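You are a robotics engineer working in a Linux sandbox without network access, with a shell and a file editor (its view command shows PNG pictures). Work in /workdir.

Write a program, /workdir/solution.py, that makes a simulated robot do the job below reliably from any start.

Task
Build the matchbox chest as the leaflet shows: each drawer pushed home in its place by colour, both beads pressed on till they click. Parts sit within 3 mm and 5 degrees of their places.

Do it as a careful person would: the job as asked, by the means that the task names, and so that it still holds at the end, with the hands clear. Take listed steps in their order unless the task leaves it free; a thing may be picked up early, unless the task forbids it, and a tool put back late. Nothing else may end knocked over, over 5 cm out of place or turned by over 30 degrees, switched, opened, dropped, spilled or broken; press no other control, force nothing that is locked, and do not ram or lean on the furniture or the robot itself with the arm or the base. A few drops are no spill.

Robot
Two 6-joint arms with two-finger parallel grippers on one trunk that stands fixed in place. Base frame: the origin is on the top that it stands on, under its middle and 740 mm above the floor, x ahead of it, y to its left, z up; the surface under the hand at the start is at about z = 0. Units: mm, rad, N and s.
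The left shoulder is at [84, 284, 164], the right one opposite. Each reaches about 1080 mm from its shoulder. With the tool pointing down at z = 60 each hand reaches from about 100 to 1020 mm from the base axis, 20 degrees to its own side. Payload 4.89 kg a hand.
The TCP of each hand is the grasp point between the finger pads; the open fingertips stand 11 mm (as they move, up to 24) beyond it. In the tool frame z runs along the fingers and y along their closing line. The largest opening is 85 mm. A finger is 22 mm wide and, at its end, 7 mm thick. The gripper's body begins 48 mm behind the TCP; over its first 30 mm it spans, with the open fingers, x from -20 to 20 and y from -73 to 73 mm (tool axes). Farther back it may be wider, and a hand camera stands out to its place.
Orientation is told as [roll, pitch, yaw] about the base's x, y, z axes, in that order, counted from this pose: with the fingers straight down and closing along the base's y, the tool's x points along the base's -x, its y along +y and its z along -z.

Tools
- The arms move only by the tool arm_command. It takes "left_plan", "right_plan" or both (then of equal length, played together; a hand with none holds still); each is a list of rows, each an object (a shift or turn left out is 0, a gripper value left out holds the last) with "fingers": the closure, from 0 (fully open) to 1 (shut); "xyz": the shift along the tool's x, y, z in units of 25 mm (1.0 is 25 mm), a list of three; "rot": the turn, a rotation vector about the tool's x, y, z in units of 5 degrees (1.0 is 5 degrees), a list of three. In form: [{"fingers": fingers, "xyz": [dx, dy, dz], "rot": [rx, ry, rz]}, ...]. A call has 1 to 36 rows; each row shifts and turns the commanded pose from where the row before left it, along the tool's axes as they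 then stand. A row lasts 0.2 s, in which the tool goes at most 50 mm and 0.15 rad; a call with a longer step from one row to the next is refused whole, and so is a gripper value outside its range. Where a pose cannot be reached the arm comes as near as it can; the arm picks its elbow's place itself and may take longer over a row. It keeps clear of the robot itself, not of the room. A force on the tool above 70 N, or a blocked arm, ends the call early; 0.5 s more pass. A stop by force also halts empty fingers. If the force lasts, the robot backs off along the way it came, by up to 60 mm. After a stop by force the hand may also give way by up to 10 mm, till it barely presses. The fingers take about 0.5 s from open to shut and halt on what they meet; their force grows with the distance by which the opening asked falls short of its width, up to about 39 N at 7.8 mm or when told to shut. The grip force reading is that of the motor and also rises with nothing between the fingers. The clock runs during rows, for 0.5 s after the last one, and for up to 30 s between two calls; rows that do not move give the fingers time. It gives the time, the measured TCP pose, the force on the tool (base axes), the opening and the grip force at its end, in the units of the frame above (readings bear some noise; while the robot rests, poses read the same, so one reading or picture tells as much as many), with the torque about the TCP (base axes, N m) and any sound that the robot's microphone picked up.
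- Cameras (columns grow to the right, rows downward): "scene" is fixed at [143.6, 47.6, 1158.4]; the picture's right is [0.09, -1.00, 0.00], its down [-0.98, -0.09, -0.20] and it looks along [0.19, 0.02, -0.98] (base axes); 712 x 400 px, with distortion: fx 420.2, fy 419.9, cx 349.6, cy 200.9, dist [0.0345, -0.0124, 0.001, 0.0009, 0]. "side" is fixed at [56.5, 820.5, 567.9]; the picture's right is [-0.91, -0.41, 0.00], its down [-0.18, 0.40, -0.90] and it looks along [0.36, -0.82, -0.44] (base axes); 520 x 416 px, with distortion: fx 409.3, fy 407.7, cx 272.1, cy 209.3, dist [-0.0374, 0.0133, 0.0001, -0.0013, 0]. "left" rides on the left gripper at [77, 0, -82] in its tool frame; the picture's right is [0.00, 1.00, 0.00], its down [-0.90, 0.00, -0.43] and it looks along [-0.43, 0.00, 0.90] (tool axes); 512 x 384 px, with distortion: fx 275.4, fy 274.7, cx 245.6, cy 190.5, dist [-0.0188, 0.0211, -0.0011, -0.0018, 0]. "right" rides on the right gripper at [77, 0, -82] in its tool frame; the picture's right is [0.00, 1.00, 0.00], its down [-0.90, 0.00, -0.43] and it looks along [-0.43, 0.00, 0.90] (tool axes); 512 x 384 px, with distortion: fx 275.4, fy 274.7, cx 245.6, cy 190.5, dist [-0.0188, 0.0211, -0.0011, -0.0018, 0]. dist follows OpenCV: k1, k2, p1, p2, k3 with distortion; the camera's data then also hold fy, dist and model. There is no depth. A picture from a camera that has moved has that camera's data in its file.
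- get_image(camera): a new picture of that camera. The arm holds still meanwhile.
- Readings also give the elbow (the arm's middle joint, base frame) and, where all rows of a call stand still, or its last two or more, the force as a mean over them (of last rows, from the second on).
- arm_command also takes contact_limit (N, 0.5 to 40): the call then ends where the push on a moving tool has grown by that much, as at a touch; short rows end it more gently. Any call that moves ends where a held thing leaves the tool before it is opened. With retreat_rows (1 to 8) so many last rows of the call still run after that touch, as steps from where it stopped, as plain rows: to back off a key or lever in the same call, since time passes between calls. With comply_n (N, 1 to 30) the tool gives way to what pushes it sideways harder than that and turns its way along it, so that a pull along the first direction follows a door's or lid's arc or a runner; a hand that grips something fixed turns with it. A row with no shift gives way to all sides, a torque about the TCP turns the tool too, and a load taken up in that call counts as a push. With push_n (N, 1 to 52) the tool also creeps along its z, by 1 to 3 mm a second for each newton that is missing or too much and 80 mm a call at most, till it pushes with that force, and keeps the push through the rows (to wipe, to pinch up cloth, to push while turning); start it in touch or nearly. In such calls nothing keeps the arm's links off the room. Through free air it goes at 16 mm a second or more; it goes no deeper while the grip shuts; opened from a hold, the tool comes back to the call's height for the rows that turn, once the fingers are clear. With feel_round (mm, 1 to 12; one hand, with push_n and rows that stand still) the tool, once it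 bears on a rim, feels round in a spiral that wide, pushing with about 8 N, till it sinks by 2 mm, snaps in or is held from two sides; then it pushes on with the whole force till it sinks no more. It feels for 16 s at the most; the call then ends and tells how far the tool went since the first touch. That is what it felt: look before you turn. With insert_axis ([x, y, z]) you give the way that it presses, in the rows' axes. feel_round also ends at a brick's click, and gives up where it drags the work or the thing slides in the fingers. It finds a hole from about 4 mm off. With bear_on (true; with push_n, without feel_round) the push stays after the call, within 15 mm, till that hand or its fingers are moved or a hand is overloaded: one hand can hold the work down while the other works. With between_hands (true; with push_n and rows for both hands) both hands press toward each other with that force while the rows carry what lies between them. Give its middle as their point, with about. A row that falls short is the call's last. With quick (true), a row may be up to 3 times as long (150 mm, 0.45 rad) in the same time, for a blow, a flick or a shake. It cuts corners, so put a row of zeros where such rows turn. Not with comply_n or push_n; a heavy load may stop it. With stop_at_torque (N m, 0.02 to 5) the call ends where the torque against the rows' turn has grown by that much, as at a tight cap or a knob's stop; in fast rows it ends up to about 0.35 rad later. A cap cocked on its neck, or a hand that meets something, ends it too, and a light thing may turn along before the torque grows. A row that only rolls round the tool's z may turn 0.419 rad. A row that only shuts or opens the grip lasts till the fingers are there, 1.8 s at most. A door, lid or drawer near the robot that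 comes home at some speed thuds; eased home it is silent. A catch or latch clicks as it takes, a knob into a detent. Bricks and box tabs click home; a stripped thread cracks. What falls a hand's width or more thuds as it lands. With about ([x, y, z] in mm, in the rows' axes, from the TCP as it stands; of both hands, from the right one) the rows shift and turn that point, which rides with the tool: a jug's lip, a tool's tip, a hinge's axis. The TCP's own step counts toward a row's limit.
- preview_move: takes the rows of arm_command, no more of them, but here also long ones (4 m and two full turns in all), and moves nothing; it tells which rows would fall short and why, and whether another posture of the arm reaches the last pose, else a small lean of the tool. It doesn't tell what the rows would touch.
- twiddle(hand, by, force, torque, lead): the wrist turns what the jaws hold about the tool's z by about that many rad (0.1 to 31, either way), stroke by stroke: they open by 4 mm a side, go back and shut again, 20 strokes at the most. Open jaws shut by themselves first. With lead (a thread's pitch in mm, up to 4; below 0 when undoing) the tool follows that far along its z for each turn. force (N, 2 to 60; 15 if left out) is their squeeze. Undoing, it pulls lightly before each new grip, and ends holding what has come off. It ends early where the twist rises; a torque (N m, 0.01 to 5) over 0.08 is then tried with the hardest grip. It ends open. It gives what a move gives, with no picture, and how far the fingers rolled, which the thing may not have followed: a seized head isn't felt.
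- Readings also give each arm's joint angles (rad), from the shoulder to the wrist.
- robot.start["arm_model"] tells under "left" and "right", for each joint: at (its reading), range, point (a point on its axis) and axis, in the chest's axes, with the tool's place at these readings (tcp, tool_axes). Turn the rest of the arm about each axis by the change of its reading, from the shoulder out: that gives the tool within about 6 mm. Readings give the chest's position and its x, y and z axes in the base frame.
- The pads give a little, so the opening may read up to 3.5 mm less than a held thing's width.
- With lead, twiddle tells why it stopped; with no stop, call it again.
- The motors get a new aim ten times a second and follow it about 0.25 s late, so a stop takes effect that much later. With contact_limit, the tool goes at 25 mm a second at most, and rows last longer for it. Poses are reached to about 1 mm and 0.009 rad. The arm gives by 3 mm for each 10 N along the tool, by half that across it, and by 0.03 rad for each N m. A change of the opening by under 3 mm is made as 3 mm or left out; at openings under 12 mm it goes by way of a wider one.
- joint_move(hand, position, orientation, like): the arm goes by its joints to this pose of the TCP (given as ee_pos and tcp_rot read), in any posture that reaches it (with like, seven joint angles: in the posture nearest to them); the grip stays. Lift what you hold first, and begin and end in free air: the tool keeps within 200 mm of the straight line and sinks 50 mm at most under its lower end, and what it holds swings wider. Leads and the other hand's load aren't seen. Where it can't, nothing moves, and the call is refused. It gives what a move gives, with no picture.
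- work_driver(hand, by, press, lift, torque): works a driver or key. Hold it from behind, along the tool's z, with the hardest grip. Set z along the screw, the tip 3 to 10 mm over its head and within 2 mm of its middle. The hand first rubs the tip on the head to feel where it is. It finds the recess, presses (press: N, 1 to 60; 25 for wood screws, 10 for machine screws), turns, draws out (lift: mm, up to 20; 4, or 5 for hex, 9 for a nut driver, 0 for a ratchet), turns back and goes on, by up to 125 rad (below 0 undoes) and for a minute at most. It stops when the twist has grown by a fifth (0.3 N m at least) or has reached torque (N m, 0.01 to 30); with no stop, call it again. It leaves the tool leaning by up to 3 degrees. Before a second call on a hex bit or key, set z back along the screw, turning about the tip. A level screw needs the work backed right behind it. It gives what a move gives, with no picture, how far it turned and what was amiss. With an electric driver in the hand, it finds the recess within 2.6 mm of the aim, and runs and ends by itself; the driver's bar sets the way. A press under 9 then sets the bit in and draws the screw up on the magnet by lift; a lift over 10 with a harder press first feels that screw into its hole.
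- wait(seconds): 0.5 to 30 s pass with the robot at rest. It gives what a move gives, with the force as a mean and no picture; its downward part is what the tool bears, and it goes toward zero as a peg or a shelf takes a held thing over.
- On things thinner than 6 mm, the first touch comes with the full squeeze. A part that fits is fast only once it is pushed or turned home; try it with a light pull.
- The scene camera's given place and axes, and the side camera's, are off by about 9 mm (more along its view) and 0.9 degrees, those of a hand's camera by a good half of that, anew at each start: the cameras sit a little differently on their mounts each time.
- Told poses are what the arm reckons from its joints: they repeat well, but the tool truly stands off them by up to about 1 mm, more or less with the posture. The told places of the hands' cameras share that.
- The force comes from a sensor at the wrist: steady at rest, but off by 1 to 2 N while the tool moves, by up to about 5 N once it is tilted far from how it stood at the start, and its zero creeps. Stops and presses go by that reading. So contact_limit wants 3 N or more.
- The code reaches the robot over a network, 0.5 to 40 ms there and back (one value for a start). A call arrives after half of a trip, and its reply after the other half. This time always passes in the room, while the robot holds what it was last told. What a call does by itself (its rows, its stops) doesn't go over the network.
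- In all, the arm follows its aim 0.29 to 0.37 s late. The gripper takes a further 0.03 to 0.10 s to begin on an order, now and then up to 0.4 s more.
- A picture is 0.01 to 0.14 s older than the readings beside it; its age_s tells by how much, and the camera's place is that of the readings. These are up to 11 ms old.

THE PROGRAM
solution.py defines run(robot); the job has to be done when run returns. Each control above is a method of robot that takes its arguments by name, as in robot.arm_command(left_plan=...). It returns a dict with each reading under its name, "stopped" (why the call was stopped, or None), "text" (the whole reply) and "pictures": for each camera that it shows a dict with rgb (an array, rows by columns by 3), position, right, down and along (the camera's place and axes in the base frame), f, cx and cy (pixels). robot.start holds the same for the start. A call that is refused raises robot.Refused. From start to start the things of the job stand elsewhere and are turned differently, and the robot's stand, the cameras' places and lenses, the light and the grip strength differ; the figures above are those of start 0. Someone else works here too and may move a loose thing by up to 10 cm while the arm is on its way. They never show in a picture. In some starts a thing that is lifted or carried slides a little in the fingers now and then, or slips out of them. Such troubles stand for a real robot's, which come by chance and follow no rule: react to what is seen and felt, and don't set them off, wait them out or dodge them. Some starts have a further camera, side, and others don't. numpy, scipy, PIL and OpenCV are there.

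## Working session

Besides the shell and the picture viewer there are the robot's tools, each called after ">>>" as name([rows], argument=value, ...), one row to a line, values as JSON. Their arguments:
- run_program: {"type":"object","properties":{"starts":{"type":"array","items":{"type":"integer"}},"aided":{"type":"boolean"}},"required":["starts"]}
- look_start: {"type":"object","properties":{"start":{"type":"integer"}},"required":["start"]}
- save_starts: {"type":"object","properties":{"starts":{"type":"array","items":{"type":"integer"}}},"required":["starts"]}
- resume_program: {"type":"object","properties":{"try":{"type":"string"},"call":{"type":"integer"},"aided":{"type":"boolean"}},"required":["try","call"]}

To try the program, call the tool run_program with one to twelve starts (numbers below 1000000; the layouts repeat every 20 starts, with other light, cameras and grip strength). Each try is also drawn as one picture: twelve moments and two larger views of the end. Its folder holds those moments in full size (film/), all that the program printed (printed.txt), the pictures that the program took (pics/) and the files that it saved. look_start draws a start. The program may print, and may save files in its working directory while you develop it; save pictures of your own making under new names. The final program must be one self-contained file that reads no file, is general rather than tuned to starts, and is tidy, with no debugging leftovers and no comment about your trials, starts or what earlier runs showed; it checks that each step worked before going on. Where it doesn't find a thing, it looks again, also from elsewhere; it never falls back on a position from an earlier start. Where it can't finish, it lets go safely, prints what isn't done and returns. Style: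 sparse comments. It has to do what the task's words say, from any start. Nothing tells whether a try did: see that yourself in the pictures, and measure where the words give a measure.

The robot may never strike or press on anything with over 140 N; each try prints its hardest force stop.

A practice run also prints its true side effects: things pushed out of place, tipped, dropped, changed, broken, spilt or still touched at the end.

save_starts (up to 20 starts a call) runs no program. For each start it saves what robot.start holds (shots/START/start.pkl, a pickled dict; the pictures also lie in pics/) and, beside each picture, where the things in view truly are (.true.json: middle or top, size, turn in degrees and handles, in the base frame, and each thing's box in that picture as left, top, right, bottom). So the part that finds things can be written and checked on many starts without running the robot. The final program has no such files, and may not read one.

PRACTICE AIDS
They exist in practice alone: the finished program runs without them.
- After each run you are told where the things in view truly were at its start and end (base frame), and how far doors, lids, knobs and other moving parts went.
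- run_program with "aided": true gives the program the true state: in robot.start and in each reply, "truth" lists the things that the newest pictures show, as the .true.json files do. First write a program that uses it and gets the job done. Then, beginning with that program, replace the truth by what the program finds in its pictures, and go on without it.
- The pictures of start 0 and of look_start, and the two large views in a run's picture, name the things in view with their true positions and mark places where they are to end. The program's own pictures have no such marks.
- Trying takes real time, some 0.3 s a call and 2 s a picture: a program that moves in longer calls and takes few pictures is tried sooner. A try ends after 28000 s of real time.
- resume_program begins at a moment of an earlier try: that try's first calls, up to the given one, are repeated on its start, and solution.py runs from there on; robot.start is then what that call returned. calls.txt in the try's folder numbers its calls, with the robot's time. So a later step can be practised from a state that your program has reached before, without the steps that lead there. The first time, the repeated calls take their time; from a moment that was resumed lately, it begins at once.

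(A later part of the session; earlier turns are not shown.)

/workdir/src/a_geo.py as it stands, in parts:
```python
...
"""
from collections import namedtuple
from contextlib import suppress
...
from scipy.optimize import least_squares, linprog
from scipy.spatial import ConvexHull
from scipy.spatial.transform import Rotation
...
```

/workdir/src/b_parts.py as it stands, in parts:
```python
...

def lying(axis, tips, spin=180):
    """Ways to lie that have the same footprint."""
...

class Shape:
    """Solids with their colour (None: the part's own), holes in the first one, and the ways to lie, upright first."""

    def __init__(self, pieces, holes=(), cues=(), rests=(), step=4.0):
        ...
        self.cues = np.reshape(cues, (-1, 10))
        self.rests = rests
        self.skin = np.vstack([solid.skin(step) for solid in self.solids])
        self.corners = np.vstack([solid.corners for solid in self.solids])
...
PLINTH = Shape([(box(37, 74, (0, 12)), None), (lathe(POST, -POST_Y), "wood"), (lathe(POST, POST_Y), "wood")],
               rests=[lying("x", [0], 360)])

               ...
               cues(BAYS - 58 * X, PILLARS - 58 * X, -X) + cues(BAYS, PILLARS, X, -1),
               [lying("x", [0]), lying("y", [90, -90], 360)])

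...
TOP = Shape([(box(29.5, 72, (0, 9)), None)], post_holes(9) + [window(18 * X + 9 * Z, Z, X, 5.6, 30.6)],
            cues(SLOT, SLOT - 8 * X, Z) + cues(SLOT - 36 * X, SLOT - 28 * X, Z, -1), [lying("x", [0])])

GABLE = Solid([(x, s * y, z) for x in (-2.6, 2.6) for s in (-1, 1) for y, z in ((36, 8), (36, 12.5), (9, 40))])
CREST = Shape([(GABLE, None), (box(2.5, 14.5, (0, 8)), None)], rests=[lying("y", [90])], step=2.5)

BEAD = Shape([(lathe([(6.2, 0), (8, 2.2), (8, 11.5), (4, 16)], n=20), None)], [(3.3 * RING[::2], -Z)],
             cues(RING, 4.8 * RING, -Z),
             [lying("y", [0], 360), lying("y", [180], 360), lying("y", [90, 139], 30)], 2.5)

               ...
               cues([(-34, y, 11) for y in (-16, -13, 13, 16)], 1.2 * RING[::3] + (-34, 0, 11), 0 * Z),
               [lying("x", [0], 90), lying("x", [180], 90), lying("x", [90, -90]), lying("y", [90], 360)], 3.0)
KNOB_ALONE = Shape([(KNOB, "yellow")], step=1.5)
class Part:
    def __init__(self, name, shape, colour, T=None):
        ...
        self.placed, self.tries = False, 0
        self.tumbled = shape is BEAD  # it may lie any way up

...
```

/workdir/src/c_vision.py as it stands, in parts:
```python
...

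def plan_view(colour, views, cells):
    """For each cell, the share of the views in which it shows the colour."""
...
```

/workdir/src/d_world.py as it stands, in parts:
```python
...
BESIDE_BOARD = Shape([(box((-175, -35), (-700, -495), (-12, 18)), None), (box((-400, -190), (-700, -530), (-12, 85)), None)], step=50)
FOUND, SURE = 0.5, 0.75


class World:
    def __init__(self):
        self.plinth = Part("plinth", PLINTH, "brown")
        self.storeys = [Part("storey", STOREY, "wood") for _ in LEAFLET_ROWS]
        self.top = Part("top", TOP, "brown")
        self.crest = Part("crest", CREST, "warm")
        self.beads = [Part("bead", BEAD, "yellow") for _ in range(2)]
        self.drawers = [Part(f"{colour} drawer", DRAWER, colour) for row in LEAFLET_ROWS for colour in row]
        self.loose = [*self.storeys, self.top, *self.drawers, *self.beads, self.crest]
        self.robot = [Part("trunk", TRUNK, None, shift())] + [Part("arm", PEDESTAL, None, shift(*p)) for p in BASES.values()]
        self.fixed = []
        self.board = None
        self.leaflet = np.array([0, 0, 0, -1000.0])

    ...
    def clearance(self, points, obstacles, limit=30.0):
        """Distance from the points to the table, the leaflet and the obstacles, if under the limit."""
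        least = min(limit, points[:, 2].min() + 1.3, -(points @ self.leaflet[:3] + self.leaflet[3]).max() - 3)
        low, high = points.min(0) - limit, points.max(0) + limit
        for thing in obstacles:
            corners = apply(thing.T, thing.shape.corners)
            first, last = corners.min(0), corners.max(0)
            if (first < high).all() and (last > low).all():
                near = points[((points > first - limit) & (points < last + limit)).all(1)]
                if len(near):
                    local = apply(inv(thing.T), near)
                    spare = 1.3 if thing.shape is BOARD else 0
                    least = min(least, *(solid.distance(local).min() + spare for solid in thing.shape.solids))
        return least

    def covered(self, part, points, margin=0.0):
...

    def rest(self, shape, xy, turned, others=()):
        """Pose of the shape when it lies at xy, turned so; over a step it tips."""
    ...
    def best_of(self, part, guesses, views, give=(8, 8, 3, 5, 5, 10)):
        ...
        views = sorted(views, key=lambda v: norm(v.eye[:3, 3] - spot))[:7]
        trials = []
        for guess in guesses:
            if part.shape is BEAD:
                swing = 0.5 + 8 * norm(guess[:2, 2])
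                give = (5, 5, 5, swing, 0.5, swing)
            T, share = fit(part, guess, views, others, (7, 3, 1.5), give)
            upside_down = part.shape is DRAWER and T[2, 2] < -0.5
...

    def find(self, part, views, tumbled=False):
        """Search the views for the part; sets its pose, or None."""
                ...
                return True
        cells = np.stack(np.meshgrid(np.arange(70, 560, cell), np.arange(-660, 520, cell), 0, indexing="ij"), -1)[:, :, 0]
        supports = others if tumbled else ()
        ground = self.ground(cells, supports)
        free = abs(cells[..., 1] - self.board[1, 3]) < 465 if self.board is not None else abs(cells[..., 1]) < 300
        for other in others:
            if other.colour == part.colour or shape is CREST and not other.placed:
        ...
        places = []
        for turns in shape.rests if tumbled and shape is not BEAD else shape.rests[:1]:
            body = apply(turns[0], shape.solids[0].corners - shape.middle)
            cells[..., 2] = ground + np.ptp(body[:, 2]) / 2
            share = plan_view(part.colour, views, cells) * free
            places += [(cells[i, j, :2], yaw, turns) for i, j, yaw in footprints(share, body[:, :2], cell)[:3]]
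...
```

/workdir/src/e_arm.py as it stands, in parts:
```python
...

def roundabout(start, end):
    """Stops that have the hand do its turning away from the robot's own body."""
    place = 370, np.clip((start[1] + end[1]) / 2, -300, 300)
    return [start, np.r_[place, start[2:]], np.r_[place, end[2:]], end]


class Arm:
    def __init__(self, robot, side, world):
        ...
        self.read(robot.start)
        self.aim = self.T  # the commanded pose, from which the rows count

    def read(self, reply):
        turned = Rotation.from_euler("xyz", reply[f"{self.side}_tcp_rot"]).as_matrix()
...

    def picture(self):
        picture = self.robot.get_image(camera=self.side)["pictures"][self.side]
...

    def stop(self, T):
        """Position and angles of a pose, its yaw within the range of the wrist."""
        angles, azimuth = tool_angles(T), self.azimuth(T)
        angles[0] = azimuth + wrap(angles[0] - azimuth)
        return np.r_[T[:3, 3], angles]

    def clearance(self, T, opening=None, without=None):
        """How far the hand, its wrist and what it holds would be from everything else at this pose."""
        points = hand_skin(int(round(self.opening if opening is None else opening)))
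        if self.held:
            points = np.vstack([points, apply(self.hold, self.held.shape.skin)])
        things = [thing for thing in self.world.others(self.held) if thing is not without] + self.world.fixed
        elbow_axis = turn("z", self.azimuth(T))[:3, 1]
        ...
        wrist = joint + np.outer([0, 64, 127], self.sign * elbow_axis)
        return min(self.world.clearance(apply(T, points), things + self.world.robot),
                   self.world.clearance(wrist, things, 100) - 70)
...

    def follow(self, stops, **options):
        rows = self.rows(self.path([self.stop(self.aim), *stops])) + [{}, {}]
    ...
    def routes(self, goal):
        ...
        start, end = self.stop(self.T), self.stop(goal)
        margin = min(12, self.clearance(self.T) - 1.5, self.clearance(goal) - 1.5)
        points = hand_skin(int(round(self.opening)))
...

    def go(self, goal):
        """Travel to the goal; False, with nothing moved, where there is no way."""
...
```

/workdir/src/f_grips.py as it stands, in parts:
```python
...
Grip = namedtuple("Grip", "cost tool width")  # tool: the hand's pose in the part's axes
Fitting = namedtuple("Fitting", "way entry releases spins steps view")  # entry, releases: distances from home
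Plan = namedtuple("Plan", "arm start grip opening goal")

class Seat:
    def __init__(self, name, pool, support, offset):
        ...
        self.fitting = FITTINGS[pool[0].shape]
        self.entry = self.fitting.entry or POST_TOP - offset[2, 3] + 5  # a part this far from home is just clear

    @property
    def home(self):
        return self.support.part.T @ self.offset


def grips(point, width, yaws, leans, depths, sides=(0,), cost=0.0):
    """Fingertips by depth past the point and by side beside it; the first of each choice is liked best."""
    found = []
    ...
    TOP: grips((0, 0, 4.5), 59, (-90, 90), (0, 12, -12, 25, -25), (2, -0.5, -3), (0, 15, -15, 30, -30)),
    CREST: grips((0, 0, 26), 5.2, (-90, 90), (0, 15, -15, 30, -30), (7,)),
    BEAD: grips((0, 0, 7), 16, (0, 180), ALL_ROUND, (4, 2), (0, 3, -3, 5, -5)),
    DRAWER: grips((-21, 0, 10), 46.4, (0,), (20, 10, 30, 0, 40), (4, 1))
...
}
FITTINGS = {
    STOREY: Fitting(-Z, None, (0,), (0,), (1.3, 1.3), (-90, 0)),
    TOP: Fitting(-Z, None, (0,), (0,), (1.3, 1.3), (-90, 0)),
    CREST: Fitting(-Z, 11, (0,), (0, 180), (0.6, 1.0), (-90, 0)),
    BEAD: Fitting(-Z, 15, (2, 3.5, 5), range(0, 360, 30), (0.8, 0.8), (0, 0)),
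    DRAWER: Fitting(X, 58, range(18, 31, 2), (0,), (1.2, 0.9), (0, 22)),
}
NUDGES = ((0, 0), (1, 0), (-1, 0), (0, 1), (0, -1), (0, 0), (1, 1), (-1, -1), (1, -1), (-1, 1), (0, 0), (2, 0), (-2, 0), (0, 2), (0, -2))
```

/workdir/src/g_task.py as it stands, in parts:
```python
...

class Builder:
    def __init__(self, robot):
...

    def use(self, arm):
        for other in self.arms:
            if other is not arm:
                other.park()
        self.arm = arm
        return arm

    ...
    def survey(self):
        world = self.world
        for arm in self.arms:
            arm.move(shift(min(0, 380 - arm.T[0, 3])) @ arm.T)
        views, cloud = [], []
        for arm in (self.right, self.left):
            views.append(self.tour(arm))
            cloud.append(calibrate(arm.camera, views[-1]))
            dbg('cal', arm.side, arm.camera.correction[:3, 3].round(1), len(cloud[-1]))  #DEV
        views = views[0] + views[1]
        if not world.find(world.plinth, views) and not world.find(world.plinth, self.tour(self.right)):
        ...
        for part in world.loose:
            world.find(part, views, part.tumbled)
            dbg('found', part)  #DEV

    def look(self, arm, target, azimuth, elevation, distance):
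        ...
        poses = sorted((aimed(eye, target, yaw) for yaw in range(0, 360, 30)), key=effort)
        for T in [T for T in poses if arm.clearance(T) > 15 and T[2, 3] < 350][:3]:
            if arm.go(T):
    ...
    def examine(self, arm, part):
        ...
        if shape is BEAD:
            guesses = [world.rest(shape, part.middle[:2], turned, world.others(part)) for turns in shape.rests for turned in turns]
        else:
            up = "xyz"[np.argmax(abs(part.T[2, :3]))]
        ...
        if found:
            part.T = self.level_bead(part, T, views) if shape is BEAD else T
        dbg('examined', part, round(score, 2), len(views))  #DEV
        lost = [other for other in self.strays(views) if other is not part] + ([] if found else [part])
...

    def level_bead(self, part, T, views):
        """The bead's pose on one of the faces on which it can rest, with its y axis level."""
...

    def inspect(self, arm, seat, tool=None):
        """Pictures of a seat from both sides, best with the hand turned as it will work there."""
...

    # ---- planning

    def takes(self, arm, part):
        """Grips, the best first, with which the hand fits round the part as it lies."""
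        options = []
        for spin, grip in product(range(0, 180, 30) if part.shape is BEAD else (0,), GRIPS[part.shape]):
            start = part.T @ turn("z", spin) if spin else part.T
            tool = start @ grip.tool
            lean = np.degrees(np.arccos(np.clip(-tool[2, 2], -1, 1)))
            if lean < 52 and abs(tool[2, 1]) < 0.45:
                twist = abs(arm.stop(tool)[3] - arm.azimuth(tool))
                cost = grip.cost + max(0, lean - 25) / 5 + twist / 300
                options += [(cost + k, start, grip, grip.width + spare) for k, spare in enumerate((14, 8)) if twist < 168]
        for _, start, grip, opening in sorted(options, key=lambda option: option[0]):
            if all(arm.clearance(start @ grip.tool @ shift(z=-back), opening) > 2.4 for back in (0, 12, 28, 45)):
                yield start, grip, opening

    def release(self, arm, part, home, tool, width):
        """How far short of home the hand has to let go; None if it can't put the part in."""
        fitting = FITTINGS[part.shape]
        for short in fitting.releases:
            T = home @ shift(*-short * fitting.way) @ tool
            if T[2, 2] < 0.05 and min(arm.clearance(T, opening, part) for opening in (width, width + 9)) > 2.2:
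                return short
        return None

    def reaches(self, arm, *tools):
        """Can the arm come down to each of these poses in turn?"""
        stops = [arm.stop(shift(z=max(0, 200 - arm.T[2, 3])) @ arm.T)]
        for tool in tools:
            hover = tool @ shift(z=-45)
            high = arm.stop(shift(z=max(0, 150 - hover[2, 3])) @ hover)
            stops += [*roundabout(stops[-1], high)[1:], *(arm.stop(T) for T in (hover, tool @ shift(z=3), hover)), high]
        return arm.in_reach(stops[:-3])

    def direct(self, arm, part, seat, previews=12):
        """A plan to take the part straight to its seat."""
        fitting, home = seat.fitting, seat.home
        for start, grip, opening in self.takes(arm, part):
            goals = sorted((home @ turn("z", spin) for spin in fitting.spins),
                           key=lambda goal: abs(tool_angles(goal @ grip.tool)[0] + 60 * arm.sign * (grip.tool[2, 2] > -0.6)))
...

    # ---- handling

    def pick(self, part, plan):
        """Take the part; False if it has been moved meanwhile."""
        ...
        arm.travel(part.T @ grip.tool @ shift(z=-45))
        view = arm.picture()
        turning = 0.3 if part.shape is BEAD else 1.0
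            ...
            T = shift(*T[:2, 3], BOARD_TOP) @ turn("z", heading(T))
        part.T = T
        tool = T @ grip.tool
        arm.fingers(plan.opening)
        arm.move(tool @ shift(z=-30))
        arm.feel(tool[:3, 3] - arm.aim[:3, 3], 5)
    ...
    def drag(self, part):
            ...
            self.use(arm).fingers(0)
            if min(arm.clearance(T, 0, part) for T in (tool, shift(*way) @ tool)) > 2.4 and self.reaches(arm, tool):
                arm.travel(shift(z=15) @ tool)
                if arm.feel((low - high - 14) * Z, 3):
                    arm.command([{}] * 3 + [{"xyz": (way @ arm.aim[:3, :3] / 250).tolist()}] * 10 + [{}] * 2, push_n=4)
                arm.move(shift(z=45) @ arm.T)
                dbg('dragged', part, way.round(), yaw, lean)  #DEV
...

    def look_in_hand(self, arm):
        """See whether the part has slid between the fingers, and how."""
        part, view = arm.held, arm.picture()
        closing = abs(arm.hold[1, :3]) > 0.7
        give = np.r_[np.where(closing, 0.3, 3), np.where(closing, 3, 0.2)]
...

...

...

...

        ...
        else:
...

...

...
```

```bash
cd /workdir && cp -r src /tmp/src_017 && python3 - <<'E'
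import re
def sub(f,a,b,n=1):
    s=open('src/'+f).read();assert s.count(a)>=1,(f,a);assert n==0 or s.count(a)==n,(f,a,s.count(a));open('src/'+f,'w').write(s.replace(a,b))
# parts
sub('b_parts.py','rests=[lying("y", [90])], step=2.5)','rests=[lying("x", [0], 360), lying("y", [90])], step=2.5)')
sub('b_parts.py','''             cues(RING, 4.8 * RING, -Z),
             [lying("y", [0], 360), lying("y", [180], 360), lying("y", [90, 139], 30)], 2.5)''','''             rests=[lying("y", [0], 360)], step=2.5)
BEAD_TIPPED = np.array(lying("y", [180], 360) + lying("y", [90, 139], 6))''')
sub('b_parts.py','self.tumbled = shape is BEAD  # it may lie any way up','self.tumbled = False  # it may lie any way up')
# vision
sub('c_vision.py','def plan_view(','''def bore_seen(centre, axes, views, others):
    """For each way that a bead's axis may point, how plainly the views show the dark bore at its foot."""
    across = np.cross(axes, (0.01, 0.02, 1))
    across /= norm(across, axis=1, keepdims=True)
    disc = RING[:, :1] * across[:, None] + RING[:, 1:2] * np.cross(axes, across)[:, None]
    mouths, votes = centre - 8 * axes, 0
    for view in views:
        red, sight = view.rgb[..., 0].astype(np.float32) + 1, centre - view.eye[:3, 3]
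        dark, light = (sample(red, view.project(mouths[:, None] + r * disc)[0]) for r in (1.6, 4.9))
        facing = ramp(axes @ sight / norm(sight), 0.2, 0.4) * ~view.hidden(mouths, others)
        votes += facing * ramp(dark.mean(1) / np.percentile(light, 25, axis=1), 0.9, 0.4)
    return votes


def plan_view(''')
# world
sub('d_world.py','''        least = min(limit, points[:, 2].min() + 1.3, -(points @ self.leaflet[:3] + self.leaflet[3]).max() - 3)
        low, high = points.min(0) - limit, points.max(0) + limit
        for thing in obstacles:
            corners = apply(thing.T, thing.shape.corners)
            first, last = corners.min(0), corners.max(0)
            if (first < high).all() and (last > low).all():
                near = points[((points > first - limit) & (points < last + limit)).all(1)]
                if len(near):
                    local = apply(inv(thing.T), near)
                    spare = 1.3 if thing.shape is BOARD else 0
                    least = min(least, *(solid.distance(local).min() + spare for solid in thing.shape.solids))
        return least
''','''        leaflet = -(points @ self.leaflet[:3] + self.leaflet[3]) - 3
        if self.board is not None:
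            leaflet = np.maximum(leaflet, abs(points[:, 1] - self.board[1, 3]) - 260)
        return min(points[:, 2].min() + TOUCHY, leaflet.min(), separation(points, obstacles, limit))
''')
sub('d_world.py','''FOUND, SURE = 0.5, 0.75
''','''FOUND, SURE = 0.5, 0.75
TOUCHY = 1.3  # a hand may come this much nearer to the board or the table than to other things


def separation(points, things, limit=30.0):
    """Distance from the points to the things, if under the limit."""
    least, low, high = limit, points.min(0) - limit, points.max(0) + limit
    for thing in things:
        corners = apply(thing.T, thing.shape.corners)
        first, last = corners.min(0), corners.max(0)
        if (first < high).all() and (last > low).all():
            near = apply(inv(thing.T), points[((points > first - limit) & (points < last + limit)).all(1)])
            for solid in thing.shape.solids if len(near) else ():
                least = min(least, solid.distance(near).min() + TOUCHY * (thing.shape is BOARD))
    return least
''')
sub('d_world.py','''        trials = []
        for guess in guesses:
            if part.shape is BEAD:
                swing = 0.5 + 8 * norm(guess[:2, 2])
                give = (5, 5, 5, swing, 0.5, swing)
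            T, share''','''        give = (5, 5, 5, 0.5, 0.5, 0.5) if part.shape is BEAD else give
        trials = []
        for guess in guesses:
            T, share''')
sub('d_world.py','''    def find(self, part, views, tumbled=False):''','''    def bead_pose(self, part, views):
        """A bead's outline tells where it lies, its bore how it is tipped; with no bore in sight it stands upright."""
        others, centre = self.others(part), part.middle
        votes = bore_seen(centre, BEAD_TIPPED[:, :3, 2], views, others)
        tipped = BEAD_TIPPED[votes.argmax()] if votes.max() > 0.45 else shift()
        dbg('bore', round(votes.max(), 2))  #DEV
        T = shift(*centre) @ tipped @ shift(*-BEAD.middle)
        return fit(part, T, views, others, (3, 1.5, 1), (3, 3, 3, 0.01, 0.01, 0.01))[0]

    def find(self, part, views, tumbled=False):''')
sub('d_world.py','''        cells = np.stack(np.meshgrid(np.arange(70, 560, cell), np.arange(-660, 520, cell), 0, indexing="ij"), -1)[:, :, 0]
        supports = others if tumbled else ()
        ground = self.ground(cells, supports)
        free = abs(cells[..., 1] - self.board[1, 3]) < 465 if self.board is not None else abs(cells[..., 1]) < 300
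''','''        cells = np.moveaxis(np.mgrid[60:700:cell, -760:640:cell, :1], 0, -1)[:, :, 0]
        supports = others if tumbled else ()
        ground = self.ground(cells, supports)
        free = self.open_ground(cells, tumbled)
''')
sub('d_world.py','''        for turns in shape.rests if tumbled and shape is not BEAD else shape.rests[:1]:
            body = apply(turns[0], shape.solids[0].corners - shape.middle)
            cells[..., 2] = ground + np.ptp(body[:, 2]) / 2
''','''        for turns in shape.rests if tumbled else shape.rests[:1]:
            body = apply(turns[0], shape.solids[0].corners - shape.middle)
            cells[..., 2] = ground - apply(turns[0], shape.corners - shape.middle)[:, 2].min()
''')
sub('d_world.py','''    def rest(self''','''    def open_ground(self, points, wide):
        """Which points lie where a part may be: on or by the board, or anywhere on the table round it."""
        if self.board is None:
            return (abs(points[..., 1]) < 300) & (points[..., 0] < 560)
        x, y, _ = np.moveaxis(apply(inv(self.board), points), -1, 0)
        if not wide:
            return (abs(y) < 465) & (x < 190)
        free = (abs(y) > 240) | (points @ self.leaflet[:3] + self.leaflet[3] < 0)
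        for solid in BESIDE_BOARD.solids:
            free &= solid.distance(np.stack([x, y, 0 * x], -1)) > 0
        return free

    def rest(self''')
# arm
sub('e_arm.py','''def roundabout(start, end):
    """Stops that have the hand do its turning away from the robot's own body."""
    place = 370, np.clip((start[1] + end[1]) / 2, -300, 300)
    return [start, np.r_[place, start[2:]], np.r_[place, end[2:]], end]


''','')
sub('e_arm.py','''    def stop(self, T):
        """Position and angles of a pose, its yaw within the range of the wrist."""
        angles, azimuth = tool_angles(T), self.azimuth(T)
        angles[0] = azimuth + wrap(angles[0] - azimuth)
        return np.r_[T[:3, 3], angles]

''','''    def wind(self, T):
        """How far the last joint is turned at this pose."""
        x, y, _ = turn("z", self.azimuth(T))[:3, 1] @ T[:3, :3]
        return np.degrees(np.arctan2(-x, y))

    def stop(self, T):
        """Position and angles of a pose, its yaw within the range of the wrist."""
        angles, yaw = tool_angles(T), self.azimuth(T) + self.wind(T)
        angles[0] = yaw + wrap(angles[0] - yaw)
        return np.r_[T[:3, 3], angles]

    def roundabout(self, start, end):
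        """Stops that have the hand do its turning away from the robot's own body."""
        stops = [np.r_[370, np.clip((start[1] + end[1]) / 2, -300, 300), stop[2:]] for stop in (start, end)]
        for stop in stops:
            azimuth = self.azimuth(tool_pose(stop[:3], *stop[3:]))
            stop[3] = np.clip(stop[3], azimuth - 150, azimuth + 150)
        return [start, *stops, end]

''')
sub('e_arm.py','''        points = hand_skin(int(round(self.opening if opening is None else opening)))
        if self.held:
            points = np.vstack([points, apply(self.hold, self.held.shape.skin)])
        things =''','''        things =''')
sub('e_arm.py','self.world.clearance(apply(T, points), things + self.world.robot)','self.world.clearance(apply(T, self.skin(opening)), things + self.world.robot)')
sub('e_arm.py','''    def clearance(self, T, opening=None''','''    def skin(self, opening=None):
        """Points on the hand and on what it holds; given an opening, on the empty hand."""
        points = hand_skin(round(self.opening if opening is None else opening))
        return np.vstack([points, apply(self.hold, self.held.shape.skin)]) if self.held and opening is None else points

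    def clearance(self, T, opening=None''')
s=open('src/e_arm.py').read()
a=s.index('        margin = min(12, self.clearance(self.T)');b=s.index('    def go(self')
s=s[:a]+'''        ends = [(T, self.clearance(T) - 1.5) for T in (self.T, goal)]
        if ends[1][1] < -1:
            return

        def clear(T):
            return self.clearance(T) > min(10, *(margin + 0.1 * norm((T - E)[:2, 3]) for E, margin in ends))

        hang = max(-(self.skin() @ T[2, :3]).min() for T in (self.T, goal))
        windings = [0] if abs(end - start)[3] < 120 else [0, -360 * np.sign(end - start)[3]]
        for winding, detour, floors in product(windings, (False, True), ((60, 90, 120, 140, 165), (200,))):
            end[3] = self.stop(goal)[3] + winding
            for floor in floors:
                stops = np.array(self.roundabout(start, end) if detour else [start, end])
                stops[:, 2] = np.maximum(stops[:, 2], floor + hang)
                if all(clear(T) for T in self.path([start, *stops, end], 15, 6)):
                    yield [*stops, end.copy()]
                    break

'''+s[b:]
open('src/e_arm.py','w').write(s)
E
grep -n "wind\|twist" src/*.py | cut -c1-140
```

```text
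src/a_geo.py:42:def twist(x):
src/b_parts.py:13:def window(centre, normal, across, width, height):
src/b_parts.py:21:    return [window(y * Y + z * Z, n, X, 7.7, 7.7) for y in (-POST_Y, POST_Y) for z, n in ((0, -Z), (height, Z))]
src/b_parts.py:70:               post_holes(27) + [window(-29 * X + y * Y + 13.5 * Z, -X, Y, 47.6, 22.2) for y in (-BAY_Y, BAY_Y)],
src/b_parts.py:75:TOP = Shape([(box(29.5, 72, (0, 9)), None)], post_holes(9) + [window(18 * X + 9 * Z, Z, X, 5.6, 30.6)],
src/b_parts.py:86:DRAWER = Shape([(box((-27, 26.6), 23.2, (0, 20)), None), (KNOB, "yellow")], [window(20 * Z, Z, X, 48.2, 42)],
src/c_vision.py:121:        A, B = (told @ [twist(x[:6] + own * LEEWAY) for own in x[6:].reshape(-1, 6)])[pairs[:, :2].T.astype(int)]
src/c_vision.py:138:    camera.correction = twist(x[:6])
src/c_vision.py:230:        T = T @ middle @ twist(step) @ inv(middle)
src/e_arm.py:72:    def wind(self, T):
src/e_arm.py:79:        angles, yaw = tool_angles(T), self.azimuth(T) + self.wind(T)
src/e_arm.py:147:        windings = [0] if abs(end - start)[3] < 120 else [0, -360 * np.sign(end - start)[3]]
src/e_arm.py:148:        for winding, detour, floors in product(windings, (False, True), ((60, 90, 120, 140, 165), (200,))):
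src/e_arm.py:149:            end[3] = self.stop(goal)[3] + winding
src/g_task.py:235:                twist = abs(arm.stop(tool)[3] - arm.azimuth(tool))
src/g_task.py:236:                cost = grip.cost + max(0, lean - 25) / 5 + twist / 300
src/g_task.py:237:                options += [(cost + k, start, grip, grip.width + spare) for k, spare in enumerate((14, 8)) if twist < 168]
```

```bash
cd /workdir && python3 - <<'E'
def sub(f,a,b,n=1):
    s=open('src/'+f).read();assert s.count(a)>=1,(f,a);assert n==0 or s.count(a)==n,(f,a,s.count(a));open('src/'+f,'w').write(s.replace(a,b))
def between(f,a,b,new):
    s=open('src/'+f).read();i=s.index(a);j=s.index(b,i) if b else len(s);open('src/'+f,'w').write(s[:i]+new+s[j:])
B='b_parts.py'
between(B,'def lying(','class Shape','')
sub(B,'''    """Solids with their colour (None: the part's own), holes in the first one, and the ways to lie, upright first."""
''','''    """Solids with their colour (None: the part's own), holes in the first one, and the ways to rest.

    Each of these, upright first, has one footprint: an axis, the tips about it, and a step of yaw.
    """
''')
sub(B,'''        self.rests = rests
''','''        self.rests = [[turn("z", yaw) @ turn(axis, tip) for tip in tips for yaw in range(0, 360, spin)]
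                      for axis, tips, spin in rests]
        self.lies = [turn(axis, tip) for axis, tips, _ in rests for tip in tips]
''')
sub(B,'rests=[lying("x", [0], 360)])','rests=[("x", [0], 360)])')
sub(B,'[lying("x", [0]), lying("y", [90, -90], 360)])','[("x", [0], 180), ("y", [90, -90], 360)])')
sub(B,'[lying("x", [0])])','[("x", [0], 180)])')
sub(B,'rests=[lying("x", [0], 360), lying("y", [90])]','rests=[("x", [0], 360), ("y", [90], 180)]')
sub(B,'''rests=[lying("y", [0], 360)], step=2.5)
BEAD_TIPPED = np.array(lying("y", [180], 360) + lying("y", [90, 139], 6))''','''rests=[("y", [0], 360), ("y", [90, 139], 6), ("y", [180], 360)], step=2.5)''')
sub(B,'[lying("x", [0], 90), lying("x", [180], 90), lying("x", [90, -90]), lying("y", [90], 360)]','[("x", [0], 90), ("x", [90, -90], 180), ("y", [90], 360), ("x", [180], 90)]')
D='d_world.py'
sub(D,'''        others, centre = self.others(part), part.middle
        votes = bore_seen(centre, BEAD_TIPPED[:, :3, 2], views, others)
        tipped = BEAD_TIPPED[votes.argmax()] if votes.max() > 0.45 else shift()
''','''        others, centre, turns = self.others(part), part.middle, np.vstack(BEAD.rests[1:])
        votes = bore_seen(centre, turns[:, :3, 2], views, others)
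        tipped = turns[votes.argmax()] if votes.max() > 0.45 else shift()
''')
sub(D,'shape.rests if tumbled else shape.rests[:1]','shape.rests if tumbled and shape is not BEAD else shape.rests[:1]')
F='f_grips.py'
between(F,'Fitting =','class Seat','''Take = namedtuple("Take", "start grip opening")  # start: the part's pose
Plan = namedtuple("Plan", "arm take spin spot")  # it ends in the seat, turned by spin, or at a spot in the open

# way: the direction in; rim, releases: distances from home at which the part meets its seat and may be let go;
# slack: how much sooner it may stop; beside: a shift that sets it on the rim; steps: of the search for the hole;
# view: yaw and lean of the hand that looks at the seat
Fitting = namedtuple("Fitting", "way rim releases slack beside spins steps view")


''')
sub(F,'''        self.entry = self.fitting.entry or POST_TOP - offset[2, 3] + 5  # a part this far from home is just clear
''','''        self.rim = self.fitting.rim or POST_TOP - offset[2, 3]
        self.entry = self.rim + 5
''')
sub(F,'''        return self.support.part.T @ self.offset
''','''        return self.support.part.T @ self.offset

    def short_of_home(self, distance):
        return self.home @ shift(*-distance * self.fitting.way)
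''')
sub(F,'''(0, 15, -15, 30, -30), (7,)),''','''(0, 15, -15, 30, -30), (7,))
    + grips((0, 0, 10.25), 72, (0, 180), (90, -90), (1.2,), (0, 6, -6)),''')
between(F,'FITTINGS =','NUDGES','''FITTINGS = {
    STOREY: Fitting(-Z, None, (0,), 8, None, (0,), (1.3, 1.3), (-90, 0)),
    TOP: Fitting(-Z, None, (0,), 8, None, (0,), (1.3, 1.3), (-90, 0)),
    CREST: Fitting(-Z, 8, (0,), 4.5, -6.5 * X, (0, 180), (0.6, 1.0), (-90, 0)),
    BEAD: Fitting(-Z, 10, (2, 3.5, 5), 4, 4.7 * Y, range(0, 360, 30), (0.8, 0.8), (0, 0)),
    DRAWER: Fitting(X, 53, range(18, 31, 2), 2.5, None, (0,), (1.2, 0.9), (0, 22)),
}
''')
sub(F,'''(1, 1), (-1, -1), (1, -1), (-1, 1), (0, 0), (2, 0)''','''(1, 1), (-1, -1), (1, -1), (-1, 1),
          (0, 0), (2, 0)''')
G='g_task.py'
sub(G,'''            world.find(part, views, part.tumbled)
''','''            world.find(part, views)
''')
sub(G,'if arm.clearance(T) > 15 and T[2, 3] < 350][:3]','if abs(arm.wind(T)) < 150 and T[2, 3] < 350 and arm.clearance(T) > 15][:3]')
sub(G,'''            guesses = [world.rest(shape, part.middle[:2], turned, world.others(part)) for turns in shape.rests for turned in turns]
''','''            guesses = [upright(part)]
''')
sub(G,'''            part.T = self.level_bead(part, T, views) if shape is BEAD else T
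''','''            part.T = T
            if shape is BEAD:
                part.T = world.bead_pose(part, views)
''')
between(G,'    def level_bead','    def inspect','')
sub(G,'''class Builder:''','''def upright(part):
    return shift(*part.middle - part.shape.middle)


class Builder:''')
between(G,'    # ---- planning','    # ---- handling','''    # ---- planning

    def takes(self, arm, part):
        """Grips, the best first, with which the hand fits round the part as it lies."""
        options = []
        for spin, grip in product(range(0, 180, 30) if part.shape is BEAD else (0,), GRIPS[part.shape]):
            start = part.T @ turn("z", spin)
            tool = start @ grip.tool
            lean = np.degrees(np.arccos(np.clip(-tool[2, 2], -1, 1)))
            if lean < 55 and abs(tool[2, 1]) < 0.45 and abs(arm.wind(tool)) < 168:
                cost = grip.cost + max(0, lean - 25) / 5 + abs(arm.wind(tool)) / 300
                options += [(cost + k, Take(start, grip, min(85, grip.width + spare))) for k, spare in enumerate((14, 8))]
        for _, take in sorted(options, key=lambda option: option[0]):
            tool = take.start @ take.grip.tool
            if all(arm.clearance(tool @ shift(z=-back), take.opening) > 2.4 for back in (0, 12, 28, 45)):
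                if arm.clearance(tool, take.grip.width, part) > 1.8:
                    yield take

    def can_let_go(self, arm, part, tool, width):
        return abs(arm.wind(tool)) < 168 and all(arm.clearance(tool, width + spare, part) > 2.2 for spare in (0, 9))

    def release(self, arm, part, seat, tool, width):
        """How far short of home the hand has to let go; None if it can't put the part in."""
        for short in seat.fitting.releases:
            T = seat.short_of_home(short) @ tool
            if T[2, 2] < 0.05 and self.can_let_go(arm, part, T, width):
                return short
        return None

    def blockers(self, seat):
        """Loose parts that lie where the hand and its part have to pass on their way in."""
        shape = seat.pool[0].shape
        grip = GRIPS[shape][0]
        points = np.vstack([apply(grip.tool, hand_skin(round(grip.width + 9))), shape.skin])
        shorts = np.linspace(seat.fitting.releases[0], seat.entry + 20, 8)
        swept = np.vstack([apply(seat.short_of_home(short), points) for short in shorts])
        return [part for part in self.world.others() if not part.placed and separation(swept, [part], 5) < 4]

    def direct(self, arm, part, seat):
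        """Plans to take the part straight to its seat."""
        for take in self.takes(arm, part):
            grip = take.grip

            def awkwardness(spin):
                return abs(tool_angles(seat.home @ spin @ grip.tool)[0] + 60 * arm.sign * (grip.tool[2, 2] > -0.6))

            for spin in sorted((turn("z", angle) for angle in seat.fitting.spins), key=awkwardness):
                short = self.release(arm, part, seat, spin @ grip.tool, grip.width)
                if short is not None:
                    first, last = (seat.short_of_home(way) @ spin @ grip.tool for way in (seat.entry + 14, short))
                    if arm.clearance(first, grip.width, part) > 2.2 and arm.reaches(take.start @ grip.tool, last):
                        yield Plan(arm, take, spin, None)

    def spots(self, arm, part, tipped):
        """Poses in which the part may be put down: on the board, in easy reach, away from all else."""
        world, radius = self.world, part.shape.radius
        grid = product(range(-125, 71, 10), [y for y in range(-350, 351, 10) if abs(y) > 110 + radius], (0,))
        places = apply(world.board, list(grid))[:, :2]
        own, other = (norm(places - BASES[a.side], axis=1) for a in (arm, self.partner(arm)))
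        away = norm(places - part.middle[:2], axis=1)
        things = np.vstack([apply(t.T, t.shape.skin[::3])[:, :2] for t in world.others(part) + world.fixed[3:]])
        room = KDTree(things).query(places)[0] - radius
        free = (places[:, 0] > 260) & (own > 300) & (other > 440) & (room > 10) & ((away > 50) | bool(arm.held))
        poses = []
        while free.any() and len(poses) < 3 * len(SPOT_YAWS):
            place = places[free][np.argmax((np.minimum(room, 80) - 0.08 * away)[free])]
            poses += [world.rest(part.shape, place, turn("z", yaw) @ tipped) for yaw in SPOT_YAWS]
            free &= norm(places - place, axis=1) > 80
        return poses

    def can_put_down(self, arm, part, tool, width):
        return tool[2, 2] < -0.57 and abs(tool[2, 1]) < 0.2 and self.can_let_go(arm, part, tool, width)

    def staged(self, arm, part, tipped):
        """Plans to put the part down in the open, where it is better to take."""
        spots = self.spots(arm, part, tipped)
        for take in self.takes(arm, part):
            for spot in spots:
                tool = spot @ take.grip.tool
                if self.can_put_down(arm, part, tool, take.grip.width) and arm.reaches(take.start @ take.grip.tool, tool):
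                    yield Plan(arm, take, None, spot)

    def plans(self, part, seat):
        """Plans for the part, the best first; with no seat, only to move it out of the way."""
        arms = self.nearest(part.middle)
        for arm in (*arms, arms[0]) if seat else ():
            yield from self.direct(self.use(arm), part, seat)
        for tipped, arm in product(part.shape.lies, arms):
            if tipped[2, 2] > part.T[2, 2] - 0.4:
                yield from self.staged(self.use(arm), part, tipped)
        if part.shape is BEAD and part.T[2, 2] < 0.5:
            part.T = upright(part)  # it is round enough to be moved by any grip
            yield from self.plans(part, None)

''')
between(G,'    def pick(self','        view = arm.picture()','''    def pick(self, arm, part, take):
        """Take the part; False if it has been moved meanwhile or isn't held."""
        world, grip, part.T = self.world, take.grip, take.start
        hover = part.T @ grip.tool @ shift(z=-45)
        self.use(arm).fingers(85 if arm.clearance(hover, 85) > 5 else take.opening)
        arm.travel(hover)
''')
sub(G,'plan.opening)\n        arm.move','take.opening)\n        arm.move',2)
between(G,'''                if arm.feel((low''','''                arm.move(shift(z=45)''','''                if arm.feel((low - high - 17) * Z, 3):
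                    arm.feel(-1.2 * Z, 10)
                    arm.feel(way, 15)
''')
sub(G,'and self.reaches(arm, tool):','and arm.reaches(tool):')
between(G,'    def look_in_hand','    def press','''    def look_in_hand(self, arm):
        """See whether the part has slid down between the fingers, and how it has turned."""
        part, view = arm.held, arm.picture()
        closing = abs(arm.hold[1, :3]) > 0.7
        give = np.r_[np.where(closing, 0.3, 3), np.where(closing, 3, 0.2)]
        seen, best = part.T, 0.12
        for reaches in ((2, 1.5, 1), (5, 2, 1), (10, 4, 2, 1)):
            T, share = fit(part, part.T, [view], (), reaches, give)
            d = inv(part.T) @ T  #DEV
            if share > best + 0.1: dbg('in hand', part.name, reaches[0], (apply(d, part.shape.middle) - part.shape.middle).round(2), np.degrees(turn_between(np.eye(4), d)).round(2), round(share, 2))  #DEV
            if share > best + 0.1 and (apply(T, part.shape.middle) - part.middle)[2] < 2.5:
                seen, best = T, share
        if norm(apply(seen, part.shape.middle) - part.middle) > 1.6 or gap(seen, part.T)[1] > 2.2:
            dbg('SLID')  #DEV
            arm.carries_at(seen)

    def touch_rim(self, arm, seat, spin):
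        """Feel how low a small part hangs in the fingers, by setting it on the rim beside its hole."""
        part = arm.held
        arm.move(seat.short_of_home(seat.rim + 13) @ spin @ shift(*seat.fitting.beside) @ inv(arm.hold), contact_limit=7)
        if arm.feel(-17 * Z, 3):
            sunk = (part.T - seat.short_of_home(seat.rim))[2, 3]
            dbg('rim', part.name, round(sunk, 2), arm.force)  #DEV
            if abs(sunk) > 1.5:
                arm.carries_at(shift(z=-sunk) @ part.T)
        arm.move(shift(z=9) @ arm.T)

    def withdraw(self, arm):
        arm.let_go(min(85, arm.opening + 10))
        arm.move(arm.T @ shift(z=-45))

    def put_down(self, arm, spot):
        arm.travel(shift(z=22) @ spot @ inv(arm.hold))
        if FITTINGS[arm.held.shape].beside is None:
            self.look_in_hand(arm)
            arm.move(shift(z=15) @ spot @ inv(arm.hold), contact_limit=7)
        arm.feel((spot[2, 3] - arm.held.T[2, 3] - 2.5) * Z, 4)
        self.withdraw(arm)

    def set_aside(self, arm):
        """Put down what the hand holds, upright if it can be."""
        part = arm.held
        for spot in (spot for tipped in part.shape.lies for spot in self.spots(arm, part, tipped)):
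            tool = spot @ inv(arm.hold)
            if self.can_put_down(arm, part, tool, arm.width) and arm.reaches(tool) and arm.go(shift(z=22) @ tool):
                return self.put_down(arm, spot)
        arm.unload()

    def hand_over(self, giver):
        """Pass a crest that was lifted lying flat to the other hand, which takes it by its faces."""
        part, taker = giver.held, self.partner(giver)
        up, ahead = (np.array([0, -giver.sign, z]) / np.sqrt(2) for z in (1, -1))
        ahead *= np.sign(giver.hold[2, 0])
        giver.travel(pose(HANDOVER, np.c_[ahead, np.cross(up, ahead), up]) @ inv(giver.hold))
        grip = min((grip for grip in GRIPS[CREST] if grip.tool[2, 2] < -0.99),
                   key=lambda grip: abs(taker.wind(part.T @ grip.tool)))
        tool = part.T @ grip.tool
        taker.fingers(25)
        taker.travel(tool @ shift(z=-50))
        taker.move(tool, contact_limit=5)
        if not taker.grab(part, inv(grip.tool), grip.width):
            self.withdraw(taker)
            taker.park()
            raise Trouble(f"the other hand didn't get hold of the {part.name}")
        self.arm = taker
        self.withdraw(giver)
        giver.park()

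    def insert(self, arm, part, seat, spin):
        """Bring the held part to its seat and slide it in as far as the fingers allow."""
        fitting, entry, home = seat.fitting, seat.entry, seat.home @ spin
        way, across = seat.home[:3, :3] @ fitting.way, np.cross(fitting.way, Y)
        arm.travel(shift(*-way * (entry + 14)) @ home @ inv(arm.hold))
        for nudge in NUDGES:
            if nudge == (0, 0) and fitting.beside is None:
                self.look_in_hand(arm)
            elif nudge == (0, 0):
                self.touch_rim(arm, seat, spin)
            short = self.release(arm, part, seat, spin @ inv(arm.hold), arm.width)
            short = fitting.releases[-1] if short is None else short
            aside = np.multiply(nudge, fitting.steps) @ (across, Y) + 1.0 * Z * (part.shape is DRAWER)
            arm.settle(shift(*aside - way * entry) @ home @ inv(arm.hold), way)
            if part.shape is DRAWER:
                idle = arm.idle_force()
                if not arm.push(way * 8, idle):
                    arm.feel(way * (entry - short - 8), 4)
            else:
                arm.feel(way * (entry - short + 1.5), 7)
            left = (home - part.T)[:3, 3] @ way
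            dbg('insert', part.name, nudge, 'left', round(left, 2), 'short', short, (part.T - home)[:3, 3].round(2), arm.force)  #DEV
            if left < min(short + fitting.slack, seat.rim - 2.5):
                return True
            arm.move(shift(*-way * (entry + 4 - left)) @ arm.T)
        return False

''')
sub(G,'''        top = apply(part.T, {TOP: (-12, 0, 9)}.get(part.shape, part.shape.corners[:, 2].max() * Z))
        above = tool_pose(top + (tip_length(0) + 25) * Z, 0)
        arm.travel(above)
        arm.fingers(0)
        arm.move(shift(z=-13) @ above, contact_limit=7)
        arm.feel(-(top[2] - seat.home[2, 3] - part.shape.corners[:, 2].max() + 15) * Z, 6)
        dbg('touch', arm.T[2, 3] - tip_length(0) - top[2], arm.force)  #DEV
        clicked = False
        for force in forces:
            heard = arm.command([{}] * 6, push_n=force)["text"]
            dbg('press', force, arm.T[2, 3] - tip_length(0) - top[2], arm.force)  #DEV
''','''        top = (-12, 0, 9) if part.shape is TOP else part.shape.corners[:, 2].max() * Z
        pressed = tool_pose(apply(seat.home, top) + tip_length(0) * Z, 0)
        high = (part.T - seat.home)[2, 3] + 25
        arm.travel(shift(z=high) @ pressed)
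        arm.fingers(0)
        arm.feel(-(high + 3) * Z, 6)
        dbg('touch', (arm.T - pressed)[2, 3], arm.force)  #DEV
        clicked, on_post = False, part.shape is not BEAD or (arm.T - pressed)[2, 3] < LOOSE_BEAD
        for force in forces if on_post else ():
            heard = arm.command([{}] * 6, push_n=force)["text"]
            dbg('press', force, (arm.T - pressed)[2, 3], arm.force)  #DEV
''')
sub(G,'''        if short is None:
            seat.part, part.placed, part.T = None, False, None
        else:
            part.T = seat.home @ shift(*-short * seat.fitting.way)
        return short
''','''        part.T = None if short is None else seat.short_of_home(short)
        if short is None or part.shape is BEAD and short > LOOSE_BEAD:
            seat.part, part.placed = None, False
            return None
        return short
''')
sub(G,'''                arm.lost = part, seat.home[:3, 3]
''','''                arm.lost = (part, seat.home[:3, 3]) if part.T is None else None
''')
sub(G,'''        if norm((near - seat.home[:3, 3])[:2]) > 110 or self.check(arm, seat, part, lean=10) is None:
            self.search(part, near)
''','''        if part in seat.pool and norm((near - seat.home[:3, 3])[:2]) < 110:
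            self.check(arm, seat, part, lean=10)
        if part.T is None:
            self.search(part, near)
''')
between(G,'    def plan(self','    def build','''    def install(self, part, seat):
        """One go at putting the part in the seat; with no seat, at moving it out of the way."""
        part.tries += 1
        if part.T is None and not self.search(part):
            raise Trouble(f"a {part.name} is not to be seen")
        if not self.examine(self.nearest(part.middle)[0], part):
            return
        plan = next(self.plans(part, seat), None)
        if not plan:
            return self.drag(part)
        arm, take, spin, spot = plan
        if spot is not None:
            dbg('staging', part.name, arm.side, tool_angles(take.start @ take.grip.tool).round(), tool_angles(spot @ take.grip.tool).round(), spot[:3, 3].round(), spot[2, 2].round(1))  #DEV
            if self.pick(arm, part, take):
                self.hand_over(arm) if part.shape is CREST and spot[2, 2] < 0.5 else self.put_down(arm, spot)
            return
        tool = seat.home @ spin @ take.grip.tool
        dbg('plan', arm.side, 'cost', round(take.grip.cost, 1), take.opening, tool_angles(take.start @ take.grip.tool).round(), tool_angles(tool).round())  #DEV
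        last = self.inspected
        fresh = last and last[0] is arm and gap(last[1], tool)[1] < 25 and gap(last[2].home, seat.home)[0] < 60
        self.refit(last[3] if fresh else self.inspect(arm, seat, tool), seat)
        if not self.pick(arm, part, take):
            return
        self.inspected = None
        if not self.insert(arm, part, seat, spin):
            raise Trouble(f"the {part.name} doesn't go in")
        self.withdraw(arm)
        seat.part, part.placed = part, True

    def effort(self, part):
        take = part.T is not None and next(self.takes(self.nearest(part.middle)[0], part), None)
        return 10 * part.tries + (take.grip.cost if take else 30)

    def step(self, seat):
        """Do the next thing that the seat needs."""
        if self.arm.held:
            self.set_aside(self.arm)
        elif self.arm.lost:
            self.retrieve(self.arm, seat)
        elif seat.part:
            self.finish(self.arm, seat)
        else:
            blockers = self.blockers(seat)
            part = min(blockers or [part for part in seat.pool if not part.placed], key=self.effort)
            self.install(part, seat if part in seat.pool and len(blockers) < 2 else None)

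    def fill(self, seat):
        troubles = Counter()
        for _ in range(24):
            if seat.done or not self.arm.held and max(troubles.values(), default=0) > 3:
                break
            try:
                self.step(seat)
            except (Trouble, self.robot.Refused) as trouble:
                dbg('TROUBLE', trouble)  #DEV
                if not troubles[str(trouble)]:
                    print(f"{seat.name}: {trouble}")
                troubles[str(trouble)] += 1

    def review(self):
        """Look the whole chest over for what has come loose."""
        middle = self.seats[-3]
        views = self.inspect(self.right, middle, tool_pose((0, 0, 0), 0, 30))
        self.refit(views, middle, level=False)
        for seat in self.seats[4:]:
            if seat.done:
                short = self.shortfall(seat, seat.part, views)
                if short is None or short > 2.2:
                    short = self.check(self.right, seat, seat.part)
                seat.done = short is not None and short < 2.2

''')
sub(G,'''        for arm, action in product(self.arms, (self.set_aside, Arm.unload, Arm.park)):
            with suppress(Trouble, self.robot.Refused):
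                action(arm)
''','''        for arm in self.arms:
            with suppress(Trouble, self.robot.Refused):
                if arm.held:
                    self.set_aside(arm)
            for action in (arm.unload, arm.park):
                with suppress(Trouble, self.robot.Refused):
                    action()
''')
sub(G,'''    def use(self, arm):
        for other in self.arms:
            if other is not arm:
                other.park()
        self.arm = arm
''','''    def partner(self, arm):
        return self.left if arm is self.right else self.right

    def use(self, arm):
        self.partner(arm).park()
        self.arm = arm
''')
sub(G,'''LENS =''','''SPOT_YAWS = (0, 30, -30, 60, -60, 90, -90, 135, -135, 180)
HANDOVER = (370, 0, 215)
LOOSE_BEAD = 7  # this far above its home, a bead is not on its post
LENS =''')
A='e_arm.py'
sub(A,'''    def picture(self):''','''    def carries_at(self, T):
        self.hold, self.held.T = inv(self.T) @ T, T

    def picture(self):''')
sub(A,'''    def follow(self''','''    def reaches(self, *tools):
        """Can the arm, from where it is, come down to each of these poses in turn?"""
        if gap(self.asked_from, self.T)[0] > 2:
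            self.asked_from, self.unreached = self.T, []
        if any(np.less(gap(tool, T), (15, 8)).all() for tool, T in product(tools, self.unreached)):
            return False
        stops = [self.stop(shift(z=max(0, 200 - self.T[2, 3])) @ self.T)]
        for tool in tools:
            hover = tool @ shift(z=-45)
            high = self.stop(shift(z=max(0, 150 - hover[2, 3])) @ hover)
            stops += [*self.roundabout(stops[-1], high)[1:], self.stop(hover), self.stop(tool @ shift(z=3))]
            if not self.in_reach(stops):
                self.unreached.append(tool)
                return False
            stops += [self.stop(hover), high]
        return True

    def follow(self''')
sub(A,'''        self.aim = self.T  # the commanded pose, from which the rows count
''','''        self.aim = self.T  # the commanded pose, from which the rows count
        self.asked_from, self.unreached = self.T, []
''')
sub('a_geo.py','from collections import namedtuple','from collections import Counter, namedtuple')
sub('a_geo.py','import ConvexHull','import ConvexHull, KDTree')
s=open('t9.py').read()
s=s[:s.index("    for s in B.seats:")]+'''    for s in B.seats:
        for k in range(6):
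            bl=B.blockers(s);p=min(bl or (p for p in s.pool if not p.placed),key=B.effort)
            if p.T is None:out.append(p.name+' MISSING');p.placed=True;break
            t0=time.time();pl=next(B.plans(p,s if p in s.pool and len(bl)<2 else None),None);dt=time.time()-t0
            if not pl:out.append(p.name+' NONE');break
            if pl.spot is not None or dt>3 or pl.take.grip.cost>3 and p.shape is not DRAWER:
                out.append(f"{s.name[:8]}:{p.name[:5]} {'BLOCK '*bool(bl)}{'STAGED '*(pl.spot is not None)}{pl.arm.side[0]} c{pl.take.grip.cost:.1f} l{tool_angles(pl.take.start@pl.take.grip.tool)[1]:.0f}"+(f" {dt:.0f}s" if dt>3 else ''))
            if pl.spot is None:break
            p.T=pl.spot
        s.part=p;p.T=s.home;p.placed=True
    print(n,' | '.join(out),flush=True)
'''
s=s.replace("B=Builder(Stub());","B=Builder(Stub());B.use=lambda a:a;")
open('t9.py','w').write(s)
E
./mk.sh && (OMP_NUM_THREADS=1 timeout 550 python3 t9.py 0 > /tmp/a0 2>&1 & OMP_NUM_THREADS=1 timeout 550 python3 t9.py 1 > /tmp/a1 2>&1; wait; cat /tmp/a0 /tmp/a1)
```

```text
1725 solution.py
0 
2 
4 
6 green dr:blue  BLOCK STAGED r c7.0 l-0
8 
10 blue dra:blue  STAGED r c5.0 l-0 8s
12 right be:bead STAGED l c11.5 l-34 10s | right be:bead l c8.2 l-15
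14 
16 
18 blue dra:blue  STAGED r c5.0 l-0 11s
1 green dr:green STAGED r c5.0 l-0 7s
3 right be:bead r c8.2 l-15
5 
7 right be:bead r c8.2 l-15
9 right be:bead STAGED r c0.8 l-0 3s
11 
13 bead MISSING
15 blue dra:blue  STAGED r c5.0 l-0 9s
17 blue dra:blue  STAGED r c7.5 l15 6s
19 
```

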